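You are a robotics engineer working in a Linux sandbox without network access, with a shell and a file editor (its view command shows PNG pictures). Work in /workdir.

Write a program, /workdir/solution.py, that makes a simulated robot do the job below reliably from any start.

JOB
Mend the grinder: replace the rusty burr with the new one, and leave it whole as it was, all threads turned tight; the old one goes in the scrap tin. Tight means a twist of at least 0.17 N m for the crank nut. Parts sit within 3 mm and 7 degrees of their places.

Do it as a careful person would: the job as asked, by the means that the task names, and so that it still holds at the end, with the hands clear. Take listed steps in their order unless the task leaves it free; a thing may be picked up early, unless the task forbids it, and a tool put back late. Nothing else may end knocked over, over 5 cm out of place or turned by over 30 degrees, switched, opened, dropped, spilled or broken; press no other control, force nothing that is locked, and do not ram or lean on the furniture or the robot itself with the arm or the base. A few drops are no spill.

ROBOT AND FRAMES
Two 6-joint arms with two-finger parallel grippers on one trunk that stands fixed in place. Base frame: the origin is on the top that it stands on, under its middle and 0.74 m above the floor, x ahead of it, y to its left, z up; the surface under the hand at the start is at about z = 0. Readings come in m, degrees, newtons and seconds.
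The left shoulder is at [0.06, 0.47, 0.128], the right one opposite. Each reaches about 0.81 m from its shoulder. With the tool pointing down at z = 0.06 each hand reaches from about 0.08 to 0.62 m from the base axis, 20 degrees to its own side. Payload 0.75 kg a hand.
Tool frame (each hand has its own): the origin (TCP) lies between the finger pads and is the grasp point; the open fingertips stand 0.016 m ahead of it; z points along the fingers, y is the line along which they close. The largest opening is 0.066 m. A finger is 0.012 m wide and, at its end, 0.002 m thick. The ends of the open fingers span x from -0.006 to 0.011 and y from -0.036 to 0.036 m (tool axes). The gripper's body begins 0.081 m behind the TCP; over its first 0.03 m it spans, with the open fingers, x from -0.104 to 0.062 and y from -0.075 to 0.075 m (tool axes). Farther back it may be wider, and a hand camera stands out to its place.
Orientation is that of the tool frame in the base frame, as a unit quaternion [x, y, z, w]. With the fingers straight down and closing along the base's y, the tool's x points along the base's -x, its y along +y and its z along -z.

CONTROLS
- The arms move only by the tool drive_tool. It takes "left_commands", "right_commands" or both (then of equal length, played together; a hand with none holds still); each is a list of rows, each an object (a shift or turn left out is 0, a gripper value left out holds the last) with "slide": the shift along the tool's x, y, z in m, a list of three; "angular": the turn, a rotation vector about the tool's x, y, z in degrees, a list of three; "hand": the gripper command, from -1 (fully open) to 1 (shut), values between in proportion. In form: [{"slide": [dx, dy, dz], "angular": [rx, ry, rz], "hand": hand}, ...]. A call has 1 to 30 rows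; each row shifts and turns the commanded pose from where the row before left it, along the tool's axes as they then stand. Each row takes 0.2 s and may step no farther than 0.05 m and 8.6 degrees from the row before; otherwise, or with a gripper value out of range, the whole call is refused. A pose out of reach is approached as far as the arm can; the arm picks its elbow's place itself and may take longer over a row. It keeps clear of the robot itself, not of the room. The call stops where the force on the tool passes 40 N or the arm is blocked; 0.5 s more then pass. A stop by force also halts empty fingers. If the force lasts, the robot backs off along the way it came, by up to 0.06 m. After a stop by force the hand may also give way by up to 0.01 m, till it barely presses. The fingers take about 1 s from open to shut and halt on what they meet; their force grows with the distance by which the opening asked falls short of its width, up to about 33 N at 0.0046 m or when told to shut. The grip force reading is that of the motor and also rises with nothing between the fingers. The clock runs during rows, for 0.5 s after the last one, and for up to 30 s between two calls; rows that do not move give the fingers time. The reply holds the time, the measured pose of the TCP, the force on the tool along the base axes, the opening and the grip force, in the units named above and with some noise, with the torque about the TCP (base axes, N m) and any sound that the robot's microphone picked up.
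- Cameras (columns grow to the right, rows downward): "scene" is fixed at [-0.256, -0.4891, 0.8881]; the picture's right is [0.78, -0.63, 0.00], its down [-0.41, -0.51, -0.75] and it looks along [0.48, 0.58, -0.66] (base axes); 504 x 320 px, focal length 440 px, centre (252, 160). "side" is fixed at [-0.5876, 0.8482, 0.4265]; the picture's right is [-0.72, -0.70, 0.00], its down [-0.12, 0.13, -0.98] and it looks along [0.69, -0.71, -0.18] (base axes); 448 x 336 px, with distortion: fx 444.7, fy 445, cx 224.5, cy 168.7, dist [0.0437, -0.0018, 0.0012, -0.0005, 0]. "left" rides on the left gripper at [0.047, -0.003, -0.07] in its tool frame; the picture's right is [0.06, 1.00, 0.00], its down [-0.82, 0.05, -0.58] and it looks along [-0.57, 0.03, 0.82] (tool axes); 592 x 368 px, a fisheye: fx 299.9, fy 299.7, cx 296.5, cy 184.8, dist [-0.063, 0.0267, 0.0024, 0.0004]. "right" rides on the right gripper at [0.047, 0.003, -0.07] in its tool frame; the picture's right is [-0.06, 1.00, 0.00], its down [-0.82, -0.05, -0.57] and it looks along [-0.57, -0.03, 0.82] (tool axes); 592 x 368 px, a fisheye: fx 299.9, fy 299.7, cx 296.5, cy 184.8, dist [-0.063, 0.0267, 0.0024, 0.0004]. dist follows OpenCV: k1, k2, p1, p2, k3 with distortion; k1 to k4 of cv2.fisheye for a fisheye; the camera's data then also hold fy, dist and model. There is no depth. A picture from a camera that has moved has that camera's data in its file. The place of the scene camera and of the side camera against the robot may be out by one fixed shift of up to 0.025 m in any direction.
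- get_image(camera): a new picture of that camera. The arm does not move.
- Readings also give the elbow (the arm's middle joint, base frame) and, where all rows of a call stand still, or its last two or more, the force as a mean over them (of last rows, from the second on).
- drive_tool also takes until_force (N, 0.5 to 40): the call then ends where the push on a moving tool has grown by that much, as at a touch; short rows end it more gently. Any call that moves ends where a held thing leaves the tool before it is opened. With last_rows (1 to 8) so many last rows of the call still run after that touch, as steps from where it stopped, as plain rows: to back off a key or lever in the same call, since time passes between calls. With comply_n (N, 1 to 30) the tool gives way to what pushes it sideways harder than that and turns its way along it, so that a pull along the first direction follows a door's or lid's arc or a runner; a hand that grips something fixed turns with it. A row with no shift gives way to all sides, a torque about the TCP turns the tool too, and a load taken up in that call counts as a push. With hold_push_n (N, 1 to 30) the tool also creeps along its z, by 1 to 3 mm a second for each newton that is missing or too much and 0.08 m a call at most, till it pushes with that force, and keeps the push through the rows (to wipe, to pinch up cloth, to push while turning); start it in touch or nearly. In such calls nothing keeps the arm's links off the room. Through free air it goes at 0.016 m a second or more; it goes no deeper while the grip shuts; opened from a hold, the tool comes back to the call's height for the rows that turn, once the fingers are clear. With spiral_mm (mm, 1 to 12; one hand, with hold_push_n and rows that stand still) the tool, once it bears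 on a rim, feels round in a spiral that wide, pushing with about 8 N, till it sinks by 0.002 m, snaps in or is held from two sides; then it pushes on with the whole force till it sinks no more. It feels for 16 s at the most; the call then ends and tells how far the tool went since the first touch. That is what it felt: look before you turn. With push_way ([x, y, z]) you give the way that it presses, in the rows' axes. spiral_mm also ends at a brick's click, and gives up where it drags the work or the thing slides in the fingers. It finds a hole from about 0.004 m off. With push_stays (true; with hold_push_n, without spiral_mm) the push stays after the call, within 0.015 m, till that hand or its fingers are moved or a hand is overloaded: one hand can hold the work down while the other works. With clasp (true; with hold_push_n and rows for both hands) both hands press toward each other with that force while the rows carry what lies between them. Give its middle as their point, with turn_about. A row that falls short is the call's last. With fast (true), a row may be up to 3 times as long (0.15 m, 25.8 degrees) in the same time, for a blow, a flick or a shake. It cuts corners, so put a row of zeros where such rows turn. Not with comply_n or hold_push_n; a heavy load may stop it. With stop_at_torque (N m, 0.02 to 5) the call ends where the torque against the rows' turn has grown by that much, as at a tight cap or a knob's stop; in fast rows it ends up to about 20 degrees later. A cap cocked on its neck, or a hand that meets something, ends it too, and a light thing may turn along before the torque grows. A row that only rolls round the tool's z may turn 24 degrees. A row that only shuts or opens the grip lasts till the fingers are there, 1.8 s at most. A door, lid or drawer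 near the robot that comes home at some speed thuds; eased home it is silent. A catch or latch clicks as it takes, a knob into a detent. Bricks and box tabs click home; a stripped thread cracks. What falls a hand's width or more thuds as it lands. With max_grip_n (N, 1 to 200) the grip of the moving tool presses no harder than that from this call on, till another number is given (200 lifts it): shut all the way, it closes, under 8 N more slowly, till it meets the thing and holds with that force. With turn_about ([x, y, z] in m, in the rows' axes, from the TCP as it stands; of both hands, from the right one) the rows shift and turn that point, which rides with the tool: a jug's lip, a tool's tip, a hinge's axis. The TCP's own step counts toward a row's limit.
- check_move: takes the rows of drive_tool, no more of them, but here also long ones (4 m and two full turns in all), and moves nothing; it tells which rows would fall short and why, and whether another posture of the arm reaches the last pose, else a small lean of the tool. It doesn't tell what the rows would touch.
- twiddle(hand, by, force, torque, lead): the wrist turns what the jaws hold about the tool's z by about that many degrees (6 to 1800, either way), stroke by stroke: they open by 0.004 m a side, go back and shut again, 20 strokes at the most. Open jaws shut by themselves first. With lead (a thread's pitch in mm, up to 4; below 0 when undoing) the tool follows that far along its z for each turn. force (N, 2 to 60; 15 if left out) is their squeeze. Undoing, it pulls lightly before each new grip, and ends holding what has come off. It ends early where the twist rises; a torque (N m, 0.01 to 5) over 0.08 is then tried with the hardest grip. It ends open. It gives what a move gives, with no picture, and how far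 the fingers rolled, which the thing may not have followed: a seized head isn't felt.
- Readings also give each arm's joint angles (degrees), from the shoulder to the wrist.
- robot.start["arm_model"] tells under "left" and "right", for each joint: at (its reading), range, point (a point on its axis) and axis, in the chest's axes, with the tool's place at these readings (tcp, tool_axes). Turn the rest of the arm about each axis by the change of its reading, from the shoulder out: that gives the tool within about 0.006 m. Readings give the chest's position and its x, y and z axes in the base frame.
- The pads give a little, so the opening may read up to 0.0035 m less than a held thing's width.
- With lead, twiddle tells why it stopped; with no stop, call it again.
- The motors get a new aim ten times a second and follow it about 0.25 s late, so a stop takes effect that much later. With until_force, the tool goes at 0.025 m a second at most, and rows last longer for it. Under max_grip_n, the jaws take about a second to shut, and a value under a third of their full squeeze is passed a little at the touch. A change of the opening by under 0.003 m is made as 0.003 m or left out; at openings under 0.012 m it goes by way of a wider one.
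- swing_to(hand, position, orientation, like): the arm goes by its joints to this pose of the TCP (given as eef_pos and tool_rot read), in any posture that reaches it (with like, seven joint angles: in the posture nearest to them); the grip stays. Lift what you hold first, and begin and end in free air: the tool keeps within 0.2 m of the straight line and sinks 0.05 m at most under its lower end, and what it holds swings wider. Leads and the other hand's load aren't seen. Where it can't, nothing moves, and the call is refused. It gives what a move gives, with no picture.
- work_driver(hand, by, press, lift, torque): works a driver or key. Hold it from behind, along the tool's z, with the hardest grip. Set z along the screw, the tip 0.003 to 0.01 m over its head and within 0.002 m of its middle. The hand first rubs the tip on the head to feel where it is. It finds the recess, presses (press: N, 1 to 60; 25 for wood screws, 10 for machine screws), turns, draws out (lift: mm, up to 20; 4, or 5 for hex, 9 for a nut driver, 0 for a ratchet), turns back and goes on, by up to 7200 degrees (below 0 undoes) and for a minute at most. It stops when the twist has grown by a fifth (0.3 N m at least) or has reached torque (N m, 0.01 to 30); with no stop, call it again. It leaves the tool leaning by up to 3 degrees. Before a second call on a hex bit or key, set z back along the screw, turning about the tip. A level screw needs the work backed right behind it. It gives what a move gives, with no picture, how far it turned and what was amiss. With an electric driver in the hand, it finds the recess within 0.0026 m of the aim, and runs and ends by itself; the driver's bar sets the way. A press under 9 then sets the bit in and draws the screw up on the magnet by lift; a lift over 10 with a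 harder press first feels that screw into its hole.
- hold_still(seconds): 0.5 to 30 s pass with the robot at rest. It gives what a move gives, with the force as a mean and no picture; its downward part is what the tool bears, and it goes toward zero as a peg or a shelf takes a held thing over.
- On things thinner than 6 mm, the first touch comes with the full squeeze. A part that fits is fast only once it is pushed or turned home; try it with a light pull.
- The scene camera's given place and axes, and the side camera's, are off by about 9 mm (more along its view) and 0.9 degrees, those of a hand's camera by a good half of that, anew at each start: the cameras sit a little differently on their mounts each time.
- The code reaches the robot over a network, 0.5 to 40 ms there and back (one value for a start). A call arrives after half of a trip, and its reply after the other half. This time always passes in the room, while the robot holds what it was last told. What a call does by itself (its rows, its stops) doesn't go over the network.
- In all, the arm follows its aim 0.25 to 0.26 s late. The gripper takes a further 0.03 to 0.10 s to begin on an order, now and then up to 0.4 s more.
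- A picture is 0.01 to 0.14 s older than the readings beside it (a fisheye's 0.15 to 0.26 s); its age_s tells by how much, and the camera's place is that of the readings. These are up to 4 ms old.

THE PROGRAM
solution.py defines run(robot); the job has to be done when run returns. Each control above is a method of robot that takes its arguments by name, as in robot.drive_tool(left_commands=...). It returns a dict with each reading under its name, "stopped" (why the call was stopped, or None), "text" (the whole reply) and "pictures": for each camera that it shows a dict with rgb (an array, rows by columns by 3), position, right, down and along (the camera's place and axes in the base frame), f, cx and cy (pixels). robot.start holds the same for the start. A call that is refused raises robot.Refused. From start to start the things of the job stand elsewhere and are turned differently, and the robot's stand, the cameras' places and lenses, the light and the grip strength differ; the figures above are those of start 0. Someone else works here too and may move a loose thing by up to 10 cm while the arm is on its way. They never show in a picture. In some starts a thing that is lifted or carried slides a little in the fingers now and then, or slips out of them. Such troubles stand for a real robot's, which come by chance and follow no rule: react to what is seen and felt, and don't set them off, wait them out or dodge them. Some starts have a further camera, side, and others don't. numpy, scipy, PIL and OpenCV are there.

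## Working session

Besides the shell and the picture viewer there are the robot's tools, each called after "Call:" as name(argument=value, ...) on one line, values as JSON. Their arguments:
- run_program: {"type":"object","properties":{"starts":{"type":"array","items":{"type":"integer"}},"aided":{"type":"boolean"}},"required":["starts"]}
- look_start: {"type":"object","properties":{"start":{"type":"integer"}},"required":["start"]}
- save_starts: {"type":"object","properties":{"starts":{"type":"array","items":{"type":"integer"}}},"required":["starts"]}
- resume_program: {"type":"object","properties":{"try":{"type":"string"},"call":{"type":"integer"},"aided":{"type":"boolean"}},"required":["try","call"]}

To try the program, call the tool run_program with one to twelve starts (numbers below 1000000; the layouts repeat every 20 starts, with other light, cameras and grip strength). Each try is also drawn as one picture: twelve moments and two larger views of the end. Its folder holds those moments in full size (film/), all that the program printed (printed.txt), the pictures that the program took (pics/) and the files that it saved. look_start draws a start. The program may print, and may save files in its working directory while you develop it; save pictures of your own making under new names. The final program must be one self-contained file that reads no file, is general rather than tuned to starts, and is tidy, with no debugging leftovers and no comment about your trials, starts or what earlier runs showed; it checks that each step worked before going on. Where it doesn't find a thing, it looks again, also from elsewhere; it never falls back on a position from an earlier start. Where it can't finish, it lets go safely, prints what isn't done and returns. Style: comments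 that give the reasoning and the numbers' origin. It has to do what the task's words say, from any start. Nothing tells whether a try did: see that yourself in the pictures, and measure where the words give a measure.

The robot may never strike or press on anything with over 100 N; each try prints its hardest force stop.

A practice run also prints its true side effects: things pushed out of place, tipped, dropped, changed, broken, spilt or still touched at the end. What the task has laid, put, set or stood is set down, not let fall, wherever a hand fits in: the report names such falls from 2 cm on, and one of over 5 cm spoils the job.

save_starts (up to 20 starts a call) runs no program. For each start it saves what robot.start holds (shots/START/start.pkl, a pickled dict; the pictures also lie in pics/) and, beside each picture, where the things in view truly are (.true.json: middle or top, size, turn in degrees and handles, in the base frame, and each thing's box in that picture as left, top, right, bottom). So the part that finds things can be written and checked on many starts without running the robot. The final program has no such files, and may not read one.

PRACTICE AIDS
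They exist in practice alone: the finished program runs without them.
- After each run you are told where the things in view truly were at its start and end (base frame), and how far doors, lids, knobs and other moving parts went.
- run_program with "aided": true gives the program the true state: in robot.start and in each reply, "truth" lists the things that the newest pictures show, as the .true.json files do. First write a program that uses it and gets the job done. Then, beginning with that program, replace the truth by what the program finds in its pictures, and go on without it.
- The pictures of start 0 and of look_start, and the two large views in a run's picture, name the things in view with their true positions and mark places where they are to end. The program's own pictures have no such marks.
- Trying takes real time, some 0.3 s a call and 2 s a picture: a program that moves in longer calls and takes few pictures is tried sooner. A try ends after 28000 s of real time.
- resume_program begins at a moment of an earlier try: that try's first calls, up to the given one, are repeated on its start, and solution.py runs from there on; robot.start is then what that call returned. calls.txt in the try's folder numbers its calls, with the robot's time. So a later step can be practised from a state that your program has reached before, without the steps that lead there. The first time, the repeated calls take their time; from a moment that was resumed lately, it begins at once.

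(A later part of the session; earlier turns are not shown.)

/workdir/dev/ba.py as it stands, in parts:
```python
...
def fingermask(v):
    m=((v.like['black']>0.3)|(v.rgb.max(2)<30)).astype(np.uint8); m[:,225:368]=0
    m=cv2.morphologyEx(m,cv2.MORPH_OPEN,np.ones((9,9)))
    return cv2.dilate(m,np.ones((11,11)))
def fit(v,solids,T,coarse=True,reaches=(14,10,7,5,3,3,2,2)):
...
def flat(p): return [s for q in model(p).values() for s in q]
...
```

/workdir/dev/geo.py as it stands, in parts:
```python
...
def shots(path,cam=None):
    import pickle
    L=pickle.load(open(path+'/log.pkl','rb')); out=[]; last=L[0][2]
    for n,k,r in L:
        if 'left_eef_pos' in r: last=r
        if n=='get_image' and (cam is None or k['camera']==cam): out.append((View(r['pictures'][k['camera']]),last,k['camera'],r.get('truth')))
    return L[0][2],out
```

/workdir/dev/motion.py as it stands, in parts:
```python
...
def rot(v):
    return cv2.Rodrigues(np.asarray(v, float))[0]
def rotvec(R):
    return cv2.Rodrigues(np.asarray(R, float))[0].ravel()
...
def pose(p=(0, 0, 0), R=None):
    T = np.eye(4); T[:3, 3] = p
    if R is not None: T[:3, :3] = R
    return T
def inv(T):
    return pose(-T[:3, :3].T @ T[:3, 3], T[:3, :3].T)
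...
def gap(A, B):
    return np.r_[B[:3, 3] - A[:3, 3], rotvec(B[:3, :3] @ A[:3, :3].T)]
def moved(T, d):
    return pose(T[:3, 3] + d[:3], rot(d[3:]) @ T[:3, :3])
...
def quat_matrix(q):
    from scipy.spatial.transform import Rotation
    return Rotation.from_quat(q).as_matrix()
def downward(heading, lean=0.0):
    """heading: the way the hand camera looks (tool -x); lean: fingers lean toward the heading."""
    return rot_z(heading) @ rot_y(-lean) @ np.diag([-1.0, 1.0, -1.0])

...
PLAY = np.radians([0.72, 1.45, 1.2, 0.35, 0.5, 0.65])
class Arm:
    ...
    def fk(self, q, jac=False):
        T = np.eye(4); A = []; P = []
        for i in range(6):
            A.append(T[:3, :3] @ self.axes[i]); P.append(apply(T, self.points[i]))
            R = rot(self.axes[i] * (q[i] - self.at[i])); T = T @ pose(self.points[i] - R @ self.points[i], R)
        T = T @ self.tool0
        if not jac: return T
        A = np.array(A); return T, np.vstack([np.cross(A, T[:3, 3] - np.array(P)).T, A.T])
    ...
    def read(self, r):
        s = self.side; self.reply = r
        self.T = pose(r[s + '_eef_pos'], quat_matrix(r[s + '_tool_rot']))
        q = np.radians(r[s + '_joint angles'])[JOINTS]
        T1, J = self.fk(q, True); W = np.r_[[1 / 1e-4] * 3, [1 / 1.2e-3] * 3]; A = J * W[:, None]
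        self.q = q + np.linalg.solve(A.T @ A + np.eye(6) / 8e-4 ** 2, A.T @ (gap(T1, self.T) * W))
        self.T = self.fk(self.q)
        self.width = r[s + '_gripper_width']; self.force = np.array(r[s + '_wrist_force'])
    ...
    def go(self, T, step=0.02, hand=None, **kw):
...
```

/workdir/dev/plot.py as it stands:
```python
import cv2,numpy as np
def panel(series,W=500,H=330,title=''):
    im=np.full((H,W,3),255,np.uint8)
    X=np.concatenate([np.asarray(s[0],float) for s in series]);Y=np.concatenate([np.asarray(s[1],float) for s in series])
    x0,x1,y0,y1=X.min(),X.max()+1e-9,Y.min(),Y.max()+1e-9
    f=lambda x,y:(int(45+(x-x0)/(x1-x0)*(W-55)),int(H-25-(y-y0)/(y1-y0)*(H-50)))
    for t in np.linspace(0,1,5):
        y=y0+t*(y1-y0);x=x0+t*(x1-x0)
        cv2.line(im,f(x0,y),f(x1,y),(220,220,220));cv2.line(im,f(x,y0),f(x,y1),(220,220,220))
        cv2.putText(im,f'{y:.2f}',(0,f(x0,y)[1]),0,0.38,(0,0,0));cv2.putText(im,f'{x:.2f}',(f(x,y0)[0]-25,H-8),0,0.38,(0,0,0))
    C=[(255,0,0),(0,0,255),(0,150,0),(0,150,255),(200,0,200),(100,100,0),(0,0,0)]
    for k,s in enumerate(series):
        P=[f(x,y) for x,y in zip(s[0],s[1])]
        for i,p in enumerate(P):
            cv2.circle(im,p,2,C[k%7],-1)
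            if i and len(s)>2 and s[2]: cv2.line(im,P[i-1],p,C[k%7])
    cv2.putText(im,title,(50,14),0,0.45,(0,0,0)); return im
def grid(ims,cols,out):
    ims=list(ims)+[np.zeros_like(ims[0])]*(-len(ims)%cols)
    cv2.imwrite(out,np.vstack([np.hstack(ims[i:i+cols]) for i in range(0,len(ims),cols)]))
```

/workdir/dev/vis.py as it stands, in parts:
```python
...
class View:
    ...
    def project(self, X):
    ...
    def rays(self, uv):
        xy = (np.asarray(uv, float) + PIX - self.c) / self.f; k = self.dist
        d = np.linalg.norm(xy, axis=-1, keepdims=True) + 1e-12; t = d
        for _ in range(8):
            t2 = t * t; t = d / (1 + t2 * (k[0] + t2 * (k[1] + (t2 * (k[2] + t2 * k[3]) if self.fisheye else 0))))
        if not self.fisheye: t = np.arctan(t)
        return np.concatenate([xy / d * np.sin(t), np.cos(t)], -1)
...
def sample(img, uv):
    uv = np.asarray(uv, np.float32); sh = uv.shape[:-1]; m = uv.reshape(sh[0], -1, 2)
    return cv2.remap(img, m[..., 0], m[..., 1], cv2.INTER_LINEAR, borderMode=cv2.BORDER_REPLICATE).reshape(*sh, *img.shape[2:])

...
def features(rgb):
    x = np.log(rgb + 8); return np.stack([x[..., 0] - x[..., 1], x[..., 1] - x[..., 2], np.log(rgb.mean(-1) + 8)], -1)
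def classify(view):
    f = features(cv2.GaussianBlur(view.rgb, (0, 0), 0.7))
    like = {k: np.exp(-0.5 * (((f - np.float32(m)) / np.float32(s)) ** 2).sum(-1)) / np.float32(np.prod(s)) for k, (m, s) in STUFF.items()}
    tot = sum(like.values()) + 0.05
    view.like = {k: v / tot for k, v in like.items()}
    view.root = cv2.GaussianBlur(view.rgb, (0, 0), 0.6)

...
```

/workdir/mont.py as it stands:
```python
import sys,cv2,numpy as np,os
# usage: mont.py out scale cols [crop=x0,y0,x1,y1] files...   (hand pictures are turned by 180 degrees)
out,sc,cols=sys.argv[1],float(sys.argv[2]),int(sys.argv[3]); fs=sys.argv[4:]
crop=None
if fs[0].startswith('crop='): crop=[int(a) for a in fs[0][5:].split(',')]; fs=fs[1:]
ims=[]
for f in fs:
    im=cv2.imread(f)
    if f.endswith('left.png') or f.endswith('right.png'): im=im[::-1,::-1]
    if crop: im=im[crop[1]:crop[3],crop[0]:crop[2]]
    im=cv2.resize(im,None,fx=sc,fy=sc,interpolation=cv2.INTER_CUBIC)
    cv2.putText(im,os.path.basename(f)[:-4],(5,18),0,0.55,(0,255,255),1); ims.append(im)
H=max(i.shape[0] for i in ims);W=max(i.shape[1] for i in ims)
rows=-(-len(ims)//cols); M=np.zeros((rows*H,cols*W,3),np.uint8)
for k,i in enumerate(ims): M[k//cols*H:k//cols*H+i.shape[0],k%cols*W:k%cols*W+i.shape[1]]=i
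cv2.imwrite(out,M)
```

View /workdir/v/a.png

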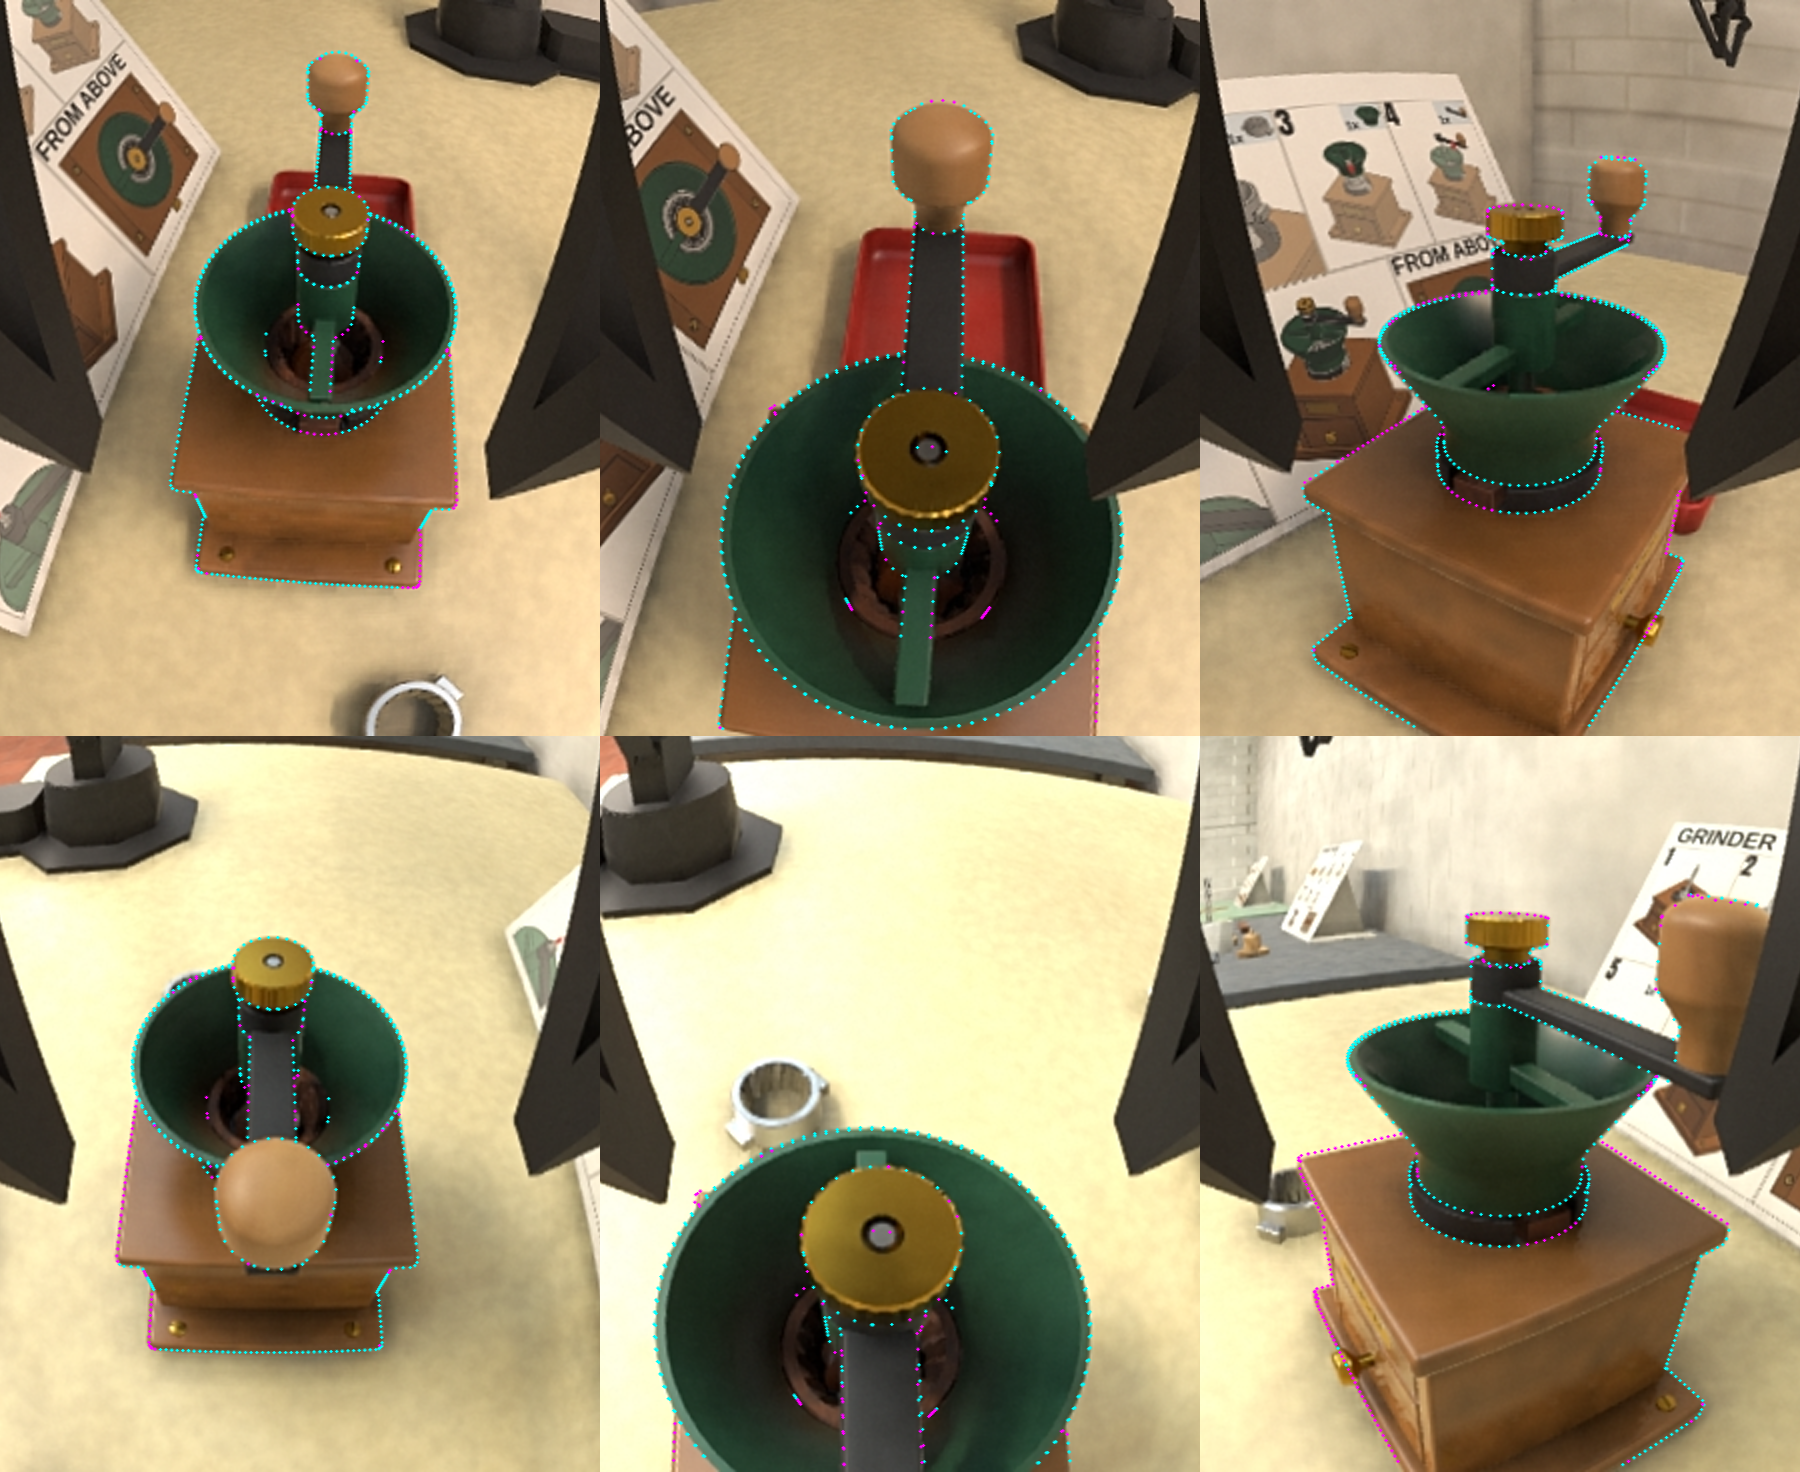

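```bash
cd /workdir/dev; cat > fing.py <<'E'
from geo import *; from plot import grid
from scipy.optimize import least_squares
import pickle
np.set_printoptions(suppress=True,precision=2,linewidth=200)
def contour(v):
    g=cv2.GaussianBlur(v.rgb.max(2),(0,0),0.7); m=(g<100).astype(np.uint8)
    m=cv2.morphologyEx(m,cv2.MORPH_OPEN,np.ones((3,3)))
    return g,m
def corners(v):
    """per finger (picture left, right): near tip corner, far tip corner, and plane normals of three edges"""
    g,m=contour(v); cs,_=cv2.findContours(m,cv2.RETR_LIST,cv2.CHAIN_APPROX_NONE); out=[]
    cs=[c[:,0].astype(float) for c in cs if len(c)>400]
    for sgn in (-1,1):
        best=None
        for c in cs:
            u=c[c[:,1]>340][:,0]
            sel=(np.abs(c[:,0]-296)<170)&(c[:,1]<200)&(c[:,1]>70)
            if sel.sum()<40 or len(u)==0 or np.sign(u.mean()-296)!=sgn: continue
            sc=np.where(sel,-c[:,1]-0.3*sgn*c[:,0],-1e9); i=sc.argmax(); best=(c,i)
        if best is None: return None
        c,i=best; c=np.roll(c,-i,0)
        if sgn*c[40,0]>sgn*c[-40,0]: c=np.roll(c[::-1],1,0)
        def line(P):
            t=P[-1]-P[0]; t/=np.linalg.norm(t); n=np.array([t[1],-t[0]]); s=np.arange(-3,3.01,.25)
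            pr=sample(g,P[:,None]+s[None,:,None]*n); a,b=pr[:,:2].mean(1),pr[:,-2:].mean(1)
            fr=(pr-a[:,None])/(b-a)[:,None]; off=3.125-fr.sum(1)*.25
            R=v.rays(P+off[:,None]*n); w=np.ones(len(R))
            for _ in range(5):
                nn=np.linalg.svd(R*w[:,None])[2][-1]; w=1/(1+(R@nn*300/.3)**2)
            return nn,np.median(np.abs(R@nn))*300
        n2,e2=line(c[4:19]); n1,e1=line(c[34:110]); n3,e3=line(c[-60:-6])
        A=np.cross(n2,n3);B=np.cross(n2,n1);A/=np.linalg.norm(A)*np.sign(A[2]);B/=np.linalg.norm(B)*np.sign(B[2])
        out.append((A,B,n1,n2,n3,max(e1,e2,e3)))
    return out
if __name__=='__main__':
  for run in ['004_start0','004_start4']:
    st,S=shots('../runs/'+run); W=[];C=[]
    for v,r,cam,_ in S[:5]:
        c=corners(v); W.append(r[cam+'_gripper_width']); C.append(c); print(W[-1],[v.project(k[j]).round(1) for k in c for j in (0,1)],[round(k[5],2) for k in c])
    Tt=pose(r[cam+'_eef_pos'],quat_matrix(r[cam+'_tool_rot'])); E=inv(Tt)@v.T; print(E[:3,3]*1000,E[:3,:3].T.round(4).tolist())
    def res(x):
        R=rot([x[0],0,x[1]])@E[:3,:3]; o=[]
        for w,c in zip(W,C):
            for f,sg in enumerate((-1,1)):
                for j in (0,1):
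                    X=(np.array([x[3+3*j],x[2]+sg*(w/2+x[4+3*j]),x[5+3*j]])-E[:3,3])@R
                    o+=list(v.project(X)-v.project(c[f][j]))
        return o
    s=least_squares(res,[0,0,0,.006,0,.016,-.006,0,.016]); print(np.degrees(s.x[:2]),s.x[2:]*1000,np.std(s.fun))
    R=rot([s.x[0],0,s.x[1]])@E[:3,:3]
    for f in (0,1):
      for j in (2,3,4):
        N=np.array([R@c[f][j] for c in C]); d=np.linalg.svd(N)[2][-1]; print(' dir',f,j,(d/np.abs(d).max()).round(3).tolist())
E
python3 fing.py
```

```text
0.0661 [array([196., 117.]), array([198.8, 144.5]), array([397.1, 129.9]), array([390.5, 156.4])] [np.float64(0.08), np.float64(0.09)]
0.0529 [array([214.7, 116.9]), array([216.9, 145. ]), array([378.7, 127.6]), array([373.1, 155.4])] [np.float64(0.08), np.float64(0.09)]
0.04 [array([234.7, 117. ]), array([235.5, 146.3]), array([359.8, 125.5]), array([354.6, 153.1])] [np.float64(0.07), np.float64(0.09)]
0.0259 [array([256.6, 117.5]), array([256.1, 147.8]), array([338.6, 123.5]), array([334.3, 151.7])] [np.float64(0.08), np.float64(0.08)]
0.016 [array([272.2, 118.1]), array([271.8, 145.8]), array([322.9, 121.9]), array([319.5, 150.9])] [np.float64(0.07), np.float64(0.11)]
[ 47.61  -3.12 -69.97] [[0.0576, 0.9983, -0.0006], [-0.8172, 0.0468, -0.5745], [-0.5735, 0.0336, 0.8185]]
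[ 0.25 -0.72] [-0.53 11.34  0.01 17.09  0.99 -0.06 17.06] 0.4203665436800687
 dir 0 2 [0.366, 0.096, 1.0]
 dir 0 3 [-1.0, 0.003, 0.037]
 dir 0 4 [-0.202, 0.417, 1.0]
 dir 1 2 [-0.367, 0.106, -1.0]
 dir 1 3 [1.0, 0.002, 0.006]
 dir 1 4 [-0.206, -0.429, 1.0]
0.066 [array([176.3, 146.2]), array([184.8, 176.1]), array([408.4, 132.3]), array([403.9, 163.8])] [np.float64(0.07), np.float64(0.08)]
0.053 [array([196.4, 144. ]), array([204.2, 174.6]), array([386.6, 132.2]), array([383.3, 164.9])] [np.float64(0.07), np.float64(0.09)]
0.04 [array([217.7, 141.8]), array([224.6, 173.3]), array([364.1, 132.6]), array([361.5, 164.8])] [np.float64(0.07), np.float64(0.14)]
0.026 [array([241.8, 139.5]), array([247.7, 171.2]), array([338.2, 132.9]), array([338.4, 169.1])] [np.float64(0.12), np.float64(0.09)]
0.016 [array([260. , 137.8]), array([264.6, 170.9]), array([319.8, 133.5]), array([320. , 166.2])] [np.float64(0.13), np.float64(0.1)]
[ 47.24   3.03 -70.52] [[-0.06, 0.9982, -0.0004], [-0.8175, -0.0493, -0.5738], [-0.5728, -0.0341, 0.819]]
[0.09 0.35] [-1.18 12.61  0.08  1.95  2.27 -0.07  1.65] 0.5369327397668792
 dir 0 2 [0.372, 0.103, 1.0]
 dir 0 3 [-1.0, 0.007, -0.021]
 dir 0 4 [-0.197, 0.431, 1.0]
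 dir 1 2 [0.373, -0.098, 1.0]
 dir 1 3 [1.0, 0.01, -0.016]
 dir 1 4 [-0.191, -0.437, 1.0]
```

```bash
cd /workdir/dev; cat > fing2.py <<'E'
from fing import *
A=[];T0={}
for s in range(20):
    d=pickle.load(open(f'../shots/{s}/start.pkl','rb'))
    for cam in ('left','right'):
        v=View(d['pictures'][cam]); 
        try: c=corners(v)
        except Exception as e: c=None
        if c is None or max(k[5] for k in c)>0.25: continue
        Tt=pose(d[cam+'_eef_pos'],quat_matrix(d[cam+'_tool_rot'])); E=inv(Tt)@v.T; w=d[cam+'_gripper_width']
        def res(x):
            R=rot([0,0,x[3]])@E[:3,:3]; o=[]
            for f,sg in enumerate((-1,1)):
                for j in (0,1):
                    X=(np.array([x[0]+.0052*(1-2*j),x[1]+sg*w/2,x[2]])-E[:3,3])@R; o+=list(v.project(X)-v.project(c[f][j]))
            return o
        r=least_squares(res,[0,0,.016,0])
        if np.std(r.fun)<1: A.append(np.r_[r.x[:3]*1000,np.degrees(r.x[3]),np.std(r.fun),E[:3,3]*1000])
A=np.array(A);print(len(A));print(A.mean(0),A.std(0));print(A[:,:5])
E
python3 fing2.py | head -50
cat > cal.py <<'E'
from ba import *
from scipy.optimize import least_squares
p=pickle.load(open('p.pkl','rb'))
for run,G in [('004_start0',[.245,.1,0]),('004_start4',[.245,0,0])]:
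    st,S=shots('../runs/'+run); D=[]
    a=Arm(type('r',(),{'start':st}),S[0][2])
    for v,r,cam,_ in S[6:]:
        classify(v); v.fm=fingermask(v); T,f=fit(v,flat(p),inv(v.T)@pose(G)); T,f=fit(v,flat(p),T,False); a.read(r)
        if f['good'].mean()>0.6: D.append((a.q,pose(G)@inv(T))); E=inv(a.T)@v.T
    def res(x):
        E1=moved(E,x[6:12]); o=[]
        for q,C in D:
            e=gap(a.fk(q+x[:6]),C@inv(E1)); o+=list(e[:3]/.0004)+list(e[3:]/.003)
        return np.r_[o,x[:6]/.05,x[6:9]/.01,x[9:12]/.01]
    s=least_squares(res,np.zeros(12)); print(np.degrees(s.x[:6]),s.x[6:9]*1000,np.degrees(s.x[9:])); print(s.fun[:-12].reshape(-1,6)*[.4,.4,.4,.17,.17,.17])
E
python3 cal.py
```

```text
10
[  4.32   0.39  14.6   -0.18   0.21  47.26  -0.42 -70.02] [3.61 2.53 3.14 0.32 0.07 0.37 2.8  0.23]
[[ 4.69 -2.2  17.12 -0.55  0.29]
 [-1.41  1.13 18.29 -0.3   0.2 ]
 [ 6.05 -3.5   9.44 -0.02  0.14]
 [ 4.32 -0.37 15.76 -0.32  0.21]
 [ 8.46  4.44 13.71 -0.19  0.18]
 [11.92  1.64 10.72 -0.6   0.37]
 [ 2.6  -3.11 18.13  0.41  0.13]
 [ 1.34  3.24 10.52  0.28  0.16]
 [ 3.5   0.53 16.72 -0.08  0.19]
 [ 1.68  2.07 15.58 -0.45  0.22]]
[ 0.47  0.46 -0.15 -2.01  0.47  1.77] [-2.09  1.66 -1.29] [-0.05 -0.15 -0.07]
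[[-0.23 -0.31 -0.02  0.04  0.01  0.12]
 [-0.01  0.28 -0.02 -0.09  0.03 -0.07]
 [ 0.25  0.18  0.32 -0.08  0.03 -0.  ]
 [ 0.06  0.01  0.39  0.04  0.08 -0.06]
 [ 0.2  -0.28  0.39  0.12  0.01  0.01]
 [-0.31 -0.    0.07 -0.24 -0.22  0.03]
 [-0.   -0.57  0.25 -0.03 -0.12 -0.03]
 [ 0.63 -0.05  0.04 -0.04  0.28 -0.07]
 [-0.42 -0.5  -0.15  0.14 -0.04  0.07]
 [-0.19 -0.26  0.24  0.31 -0.03  0.13]
 [ 0.45  0.34 -1.46  0.2  -0.08 -0.  ]]
[ 1.14 -0.16 -0.19 -2.4  -1.35 -1.59] [-2.73  1.16 14.88] [-0.04 -0.29 -0.07]
[[-0.41  0.06 -0.02  0.05  0.11 -0.22]
 [ 0.33  0.02  0.02  0.12  0.2  -0.15]
 [ 0.13 -0.03 -0.2   0.14  0.01 -0.17]
 [ 0.27  0.1  -0.29  0.16 -0.19  0.66]
 [ 0.31  0.23 -0.3   0.08 -0.11 -0.54]
 [-0.14 -0.13  0.29  0.15 -0.13  0.1 ]
 [ 0.11 -0.48  0.4  -0.09  0.23  0.07]
 [-0.33 -0.15 -0.12 -0.21 -0.03  0.11]
 [-0.59  0.36  0.22 -0.29 -0.03  0.05]]
```

```bash
cd /workdir; cat > solution.py <<'E'
import sys,pickle; sys.path.insert(0,'/workdir/dev')
from motion import *
from scipy.optimize import nnls
def run(robot):
    G=np.array([t for t in robot.start['truth'] if t['name']=='crank nut'][0]['centre']); G[2]=0
    h='left' if G[1]>0.01 or (abs(G[1])<0.01 and robot.start['left_eef_pos'][1]<0.4) else 'right'; s=1 if h=='left' else -1
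    a=Arm(robot,h); H=-90*s
    a.go(pose([0.25,0.25*s,0.30],downward(H/2)))
    c=G+[0,0.035*s,0.24]
    a.go(pose(c,downward(H)))
    L=[]
    def cmd(qs):
        rows=[];Tc=a.fk(a.qc)
        for q in qs:
            T=a.fk(q);D=inv(Tc)@T;Tc=T
            rows.append({'slide': D[:3, 3].tolist(), 'angular': np.degrees(rotvec(D[:3, :3])).tolist()})
        r=robot.drive_tool(**{h+'_commands':rows}); a.read(r); a.qc=qs[-1].copy()
    rng=np.random.default_rng(1)
    W=np.array([1,1,.5,.08,.08,.08])
    for trial in range(8):
      for var in 'ABCD':
        T=pose(c+rng.uniform(-1,1,3)*[.015,.01,.008],rot(rng.normal(0,.04,3))@downward(H))
        mid=a.mid.copy(); a.go(T,step=0.01); a.mid=0.7*mid+0.3*a.mid; E=[gap(a.T,T)]
        for k in range(8):
            e=gap(a.T,T); _,J=a.fk(a.q,True); A=J*W[:,None]; b=e*W
            lag=a.qc-a.q-a.mid
            d=np.linalg.solve(A.T@A+0.02**2*np.eye(6),A.T@b)
            if var=='A':
                sg=np.sign(d); lever=np.linalg.norm(A,axis=0); act=np.abs(d)*lever>0.0002
                jump=np.maximum(0,0.55*PLAY/2-sg*lag)
                cmd([a.qc+act*(0.8*d+sg*jump)])
            elif var=='B': cmd([a.qc+d])
            elif var=='C':
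                slack=np.r_[np.maximum(0,0.8*PLAY/2-lag),np.maximum(0,0.8*PLAY/2+lag)]/np.r_[PLAY,PLAY]
                lever=np.linalg.norm(A,axis=0); reg=np.r_[lever,lever]*(0.12+0.7*slack)
                x,_=nnls(np.vstack([np.c_[A,-A],np.diag(reg)]),np.r_[b,np.zeros(12)]); d=x[:6]-x[6:]
                sg=np.sign(d); act=np.abs(d)*lever>0.0002; jump=np.maximum(0,0.55*PLAY/2-sg*lag)
                cmd([a.qc+act*(d+sg*jump)])
            elif var=='D':
                q1=a.qc+d if k else a.q+d+a.mid; sg=np.array([1,1,-1,1,1,1]); N=6
                cmd([q1+sg*PLAY*0.8*(1-i/N*0.6)*(-1)**i for i in range(N)]+[q1])
            E.append(gap(a.T,T))
        L.append((var,np.array(E)))
    pickle.dump(L,open('L.pkl','wb'))
E
```

```text
(no output)
```

Call:
run_program(starts=[0,4], aided=true)

```text
start 0: the program ran to its end; ended at 305 s after 290 calls; force stops 0; side effects: none; picture: runs/006_start0/film.png
truly, at the start (base frame, m): new burr middle [0.186, 0.257, 0.011], turned 46.0 degrees; grinder hopper middle [0.245, 0.1, 0.138], turned -90.0 degrees; grinder crank middle [0.245, 0.058, 0.189], turned -90.0 degrees; crank nut middle [0.245, 0.1, 0.188], turned -90.0 degrees; rusty burr middle [0.245, 0.1, 0.108], turned -90.0 degrees; scrap tin top [0.239, -0.068, 0.004], turned 89.0 degrees; grinder drawer middle [0.227, 0.1, 0.028], slid to 0.0 (shut 0.0, open 0.065); leaflet middle [0.469, 0.013, 0.133], turned -97.0 degrees
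truly, at the end (base frame, m): new burr middle [0.186, 0.257, 0.011], turned 46.0 degrees; grinder hopper middle [0.245, 0.1, 0.138], turned -90.0 degrees; grinder crank middle [0.245, 0.058, 0.189], turned -90.0 degrees; crank nut middle [0.245, 0.1, 0.188], turned -90.0 degrees; rusty burr middle [0.245, 0.1, 0.108], turned -90.0 degrees; scrap tin top [0.239, -0.068, 0.004], turned 89.0 degrees; grinder drawer middle [0.227, 0.1, 0.028], slid to 0.0 (shut 0.0, open 0.065); leaflet middle [0.469, 0.013, 0.133], turned -97.0 degrees; scrap tin middle [0.239, -0.068, 0.013], turned 89.0 degrees
truly, parts that move: grinder drawer slides from 0 (shut) to 65 (open) mm: 0 at the start, 0 to 0 on the way, 0 at the end

start 4: the program ran to its end; ended at 305 s after 290 calls; force stops 0; side effects: none; picture: runs/006_start4/film.png
truly, at the start (base frame, m): new burr middle [0.196, 0.165, 0.011], turned -137.0 degrees; grinder hopper middle [0.245, 0.0, 0.138], turned -90.0 degrees; grinder crank middle [0.245, -0.042, 0.189], turned -90.0 degrees; crank nut middle [0.245, 0.0, 0.188], turned -90.0 degrees; rusty burr middle [0.245, 0.0, 0.108], turned -90.0 degrees; scrap tin top [0.132, -0.24, 0.004], turned -128.0 degrees; grinder drawer middle [0.227, 0.0, 0.028], slid to 0.0 (shut 0.0, open 0.065); scrap tin middle [0.132, -0.24, 0.013], turned -128.0 degrees; leaflet middle [0.551, 0.066, 0.133], turned -92.0 degrees
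truly, at the end (base frame, m): new burr middle [0.196, 0.165, 0.011], turned -137.0 degrees; grinder hopper middle [0.245, 0.0, 0.138], turned -90.0 degrees; grinder crank middle [0.245, -0.042, 0.189], turned -90.0 degrees; crank nut middle [0.245, 0.0, 0.188], turned -90.0 degrees; rusty burr middle [0.245, 0.0, 0.108], turned -90.0 degrees; scrap tin top [0.132, -0.24, 0.004], turned -128.0 degrees; grinder drawer middle [0.227, 0.0, 0.028], slid to 0.0 (shut 0.0, open 0.065); scrap tin middle [0.132, -0.24, 0.013], turned -128.0 degrees; leaflet middle [0.551, 0.066, 0.133], turned -92.0 degrees
truly, parts that move: grinder drawer slides from 0 (shut) to 65 (open) mm: 0 at the start, 0 to 0 on the way, 0 at the end
```

```bash
cd /workdir; python3 - <<'E'
import pickle,numpy as np
np.set_printoptions(suppress=True,precision=2,linewidth=200)
for s in (0,4):
    L=pickle.load(open(f'runs/006_start{s}/L.pkl','rb'))
    for v in 'ABCD':
        E=np.array([l[1] for l in L if l[0]==v]); h=np.hypot(E[...,0],E[...,1])*1000
        print(s,v,'h',h.mean(0),'best',np.minimum.accumulate(h,1).max(0),'z',np.abs(E[...,2]).mean(0)[[0,2,4,8]]*1000,'ang',np.degrees(np.linalg.norm(E[:,-1,3:],axis=1)).mean().round(2))
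E
```

```text
0 A h [1.06 1.38 0.64 0.66 0.67 0.66 0.69 0.87 0.68] best [3.04 3.04 0.95 0.66 0.66 0.65 0.65 0.65 0.65] z [0.84 0.66 0.77 0.61] ang 0.25
0 B h [0.85 1.15 1.24 1.2  1.46 1.21 0.89 0.81 1.02] best [2.21 2.21 1.92 0.76 0.76 0.74 0.74 0.74 0.74] z [0.72 0.46 0.82 0.64] ang 0.31
0 C h [1.16 0.77 0.52 0.43 0.65 0.56 0.74 0.52 0.9 ] best [1.57 1.08 0.77 0.61 0.52 0.46 0.46 0.46 0.46] z [0.91 0.66 0.76 0.76] ang 0.29
0 D h [0.92 1.05 0.55 0.82 0.57 0.76 0.86 0.66 0.74] best [2.65 1.19 0.68 0.68 0.67 0.67 0.67 0.44 0.31] z [0.92 0.41 0.75 0.6 ] ang 0.21
4 A h [1.16 1.31 1.15 0.99 0.68 1.2  0.92 0.7  0.98] best [2.23 2.   1.22 1.22 1.04 1.04 0.71 0.71 0.64] z [1.41 1.44 0.82 0.84] ang 0.19
4 B h [0.81 0.98 1.45 1.35 1.15 1.46 1.05 0.82 0.92] best [1.56 1.04 1.04 0.85 0.85 0.85 0.85 0.85 0.84] z [0.77 0.81 2.07 0.53] ang 0.32
4 C h [1.14 0.84 0.75 0.93 1.13 0.81 0.46 0.84 1.08] best [1.33 1.28 0.95 0.8  0.7  0.7  0.49 0.49 0.49] z [0.81 0.55 0.64 0.82] ang 0.36
4 D h [1.16 0.83 0.76 1.12 1.15 0.92 0.72 1.05 0.88] best [1.86 1.69 1.04 1.02 1.02 0.81 0.81 0.81 0.81] z [0.63 0.91 2.14 1.57] ang 0.24
```

```bash
cd /workdir; ls dev runs
```

```text
dev:
__pycache__
ba.py
cal.py
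fing.py
fing2.py
geo.py
kin.py
motion.py
p.pkl
plot.py
vis.py

runs:
002_start0
003_start0
004_start0
004_start4
005_start0
005_start4
006_start0
006_start4
```

```bash
cd /workdir/dev; cat > stats.py <<'E'
from ba import *
import json,glob
p=pickle.load(open('p.pkl','rb'))
for s in range(20):
    d=pickle.load(open(f'../shots/{s}/start.pkl','rb'))
    for cam in ('left','right','scene'):
        v=View(d['pictures'][cam]); f=features(cv2.GaussianBlur(v.rgb,(0,0),1.5))
        m=(np.abs(f[...,0]-.11)<.15)&(f[...,1]>.17)&(f[...,1]<.5)&(f[...,2]>4.7)
        t=np.median(f[m],0); k=np.median(f[(f[...,2]<4.3)&(np.abs(f[...,0]-.1)<.2)&(np.abs(f[...,1]-.1)<.2)],0)
        hp=v.rgb-cv2.GaussianBlur(v.rgb,(0,0),1.0)
        print(f'{s:2d} {cam[0]}',t,k,f'n{np.median(np.abs(hp[m])):.1f}',end=' |')
    print()
E
python3 stats.py
```

```text
 0 l [0.13 0.28 5.22] [0.11 0.14 3.78] n0.8 | 0 r [0.09 0.26 5.14] [0.06 0.11 3.8 ] n0.7 | 0 s [0.1  0.26 5.05] [0.05 0.06 3.84] n1.3 |
 1 l [0.14 0.31 5.07] [0.12 0.17 3.66] n1.0 | 1 r [0.13 0.31 4.83] [0.11 0.17 3.54] n1.2 | 1 s [0.15 0.27 5.  ] [0.11 0.15 3.92] n1.2 |
 2 l [0.12 0.29 5.12] [0.09 0.14 3.75] n0.7 | 2 r [0.14 0.29 5.05] [0.11 0.13 3.76] n0.6 | 2 s [0.13 0.28 5.19] [0.08 0.09 3.98] n1.7 |
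 3 l [0.12 0.28 5.14] [0.1  0.14 3.77] n0.6 | 3 r [0.16 0.3  5.02] [0.14 0.16 3.74] n1.4 | 3 s [0.17 0.29 5.16] [0.13 0.1  3.94] n1.1 |
 4 l [0.14 0.31 5.11] [0.12 0.16 3.71] n1.0 | 4 r [0.09 0.29 5.32] [0.06 0.11 4.03] n0.7 | 4 s [0.13 0.29 5.05] [0.08 0.1  3.88] n1.1 |
 5 l [0.08 0.25 5.1 ] [0.05 0.08 3.75] n1.2 | 5 r [0.12 0.27 5.12] [0.1  0.14 3.75] n1.0 | 5 s [0.1  0.27 5.21] [0.04 0.06 4.06] n1.2 |
 6 l [0.2  0.32 5.05] [0.2  0.19 3.71] n0.9 | 6 r [0.17 0.3  5.1 ] [0.16 0.16 3.77] n1.2 | 6 s [0.13 0.28 5.07] [0.08 0.07 4.02] n1.7 |
 7 l [0.15 0.32 5.16] [0.13 0.17 3.77] n1.0 | 7 r [0.16 0.32 5.08] [0.14 0.17 3.74] n0.6 | 7 s [0.15 0.3  5.21] [0.12 0.12 4.  ] n1.8 |
 8 l [0.07 0.24 5.02] [0.05 0.11 3.58] n0.7 | 8 r [0.14 0.28 5.  ] [0.12 0.13 3.64] n0.6 | 8 s [0.09 0.25 5.06] [0.05 0.05 3.91] n1.7 |
 9 l [0.11 0.23 4.91] [0.09 0.09 3.45] n1.2 | 9 r [0.09 0.25 5.07] [0.07 0.1  3.73] n1.0 | 9 s [0.1  0.24 5.2 ] [0.05 0.02 4.01] n1.2 |
10 l [0.11 0.27 5.14] [0.08 0.12 3.77] n1.0 |10 r [0.09 0.27 5.06] [0.06 0.1  3.72] n0.9 |10 s [0.1  0.28 5.19] [0.06 0.09 3.97] n1.4 |
11 l [0.11 0.28 5.05] [0.08 0.14 3.62] n1.2 |11 r [0.11 0.3  5.09] [0.09 0.16 3.77] n0.5 |11 s [0.12 0.27 5.14] [0.08 0.07 4.04] n1.1 |
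12 l [0.06 0.25 5.  ] [0.03 0.1  3.59] n1.3 |12 r [0.1  0.27 4.92] [0.07 0.09 3.67] n1.4 |12 s [0.1  0.29 5.11] [0.04 0.09 3.86] n1.3 |
13 l [0.09 0.29 5.  ] [0.06 0.12 3.61] n1.1 |13 r [0.15 0.32 5.01] [0.12 0.15 3.67] n0.7 |13 s [0.14 0.32 5.02] [0.09 0.11 3.94] n1.1 |
14 l [0.14 0.31 4.9 ] [0.12 0.16 3.57] n1.4 |14 r [0.11 0.29 5.12] [0.09 0.14 3.78] n1.0 |14 s [0.09 0.27 5.09] [0.03 0.04 4.06] n1.2 |
15 l [0.14 0.3  5.19] [0.12 0.16 3.74] n0.7 |15 r [0.1  0.28 5.09] [0.08 0.13 3.75] n0.8 |15 s [0.14 0.29 5.15] [0.08 0.08 4.02] n1.4 |
16 l [0.13 0.31 4.95] [0.11 0.16 3.52] n0.7 |16 r [0.12 0.32 4.98] [0.11 0.18 3.57] n1.2 |16 s [0.13 0.31 4.99] [0.08 0.12 3.9 ] n1.3 |
17 l [0.12 0.27 5.09] [0.1  0.13 3.7 ] n1.2 |17 r [0.15 0.31 5.04] [0.13 0.15 3.71] n1.0 |17 s [0.12 0.28 5.29] [0.06 0.08 4.11] n1.9 |
18 l [0.13 0.32 5.18] [0.11 0.19 3.77] n1.4 |18 r [0.13 0.3  5.19] [0.11 0.17 3.86] n0.8 |18 s [0.12 0.3  5.31] [0.09 0.13 4.07] n1.6 |
19 l [0.17 0.38 5.11] [0.14 0.22 3.71] n0.7 |19 r [0.16 0.35 4.95] [0.14 0.18 3.61] n0.8 |19 s [0.16 0.23 5.06] [0.11 0.1  4.11] n1.3 |
```

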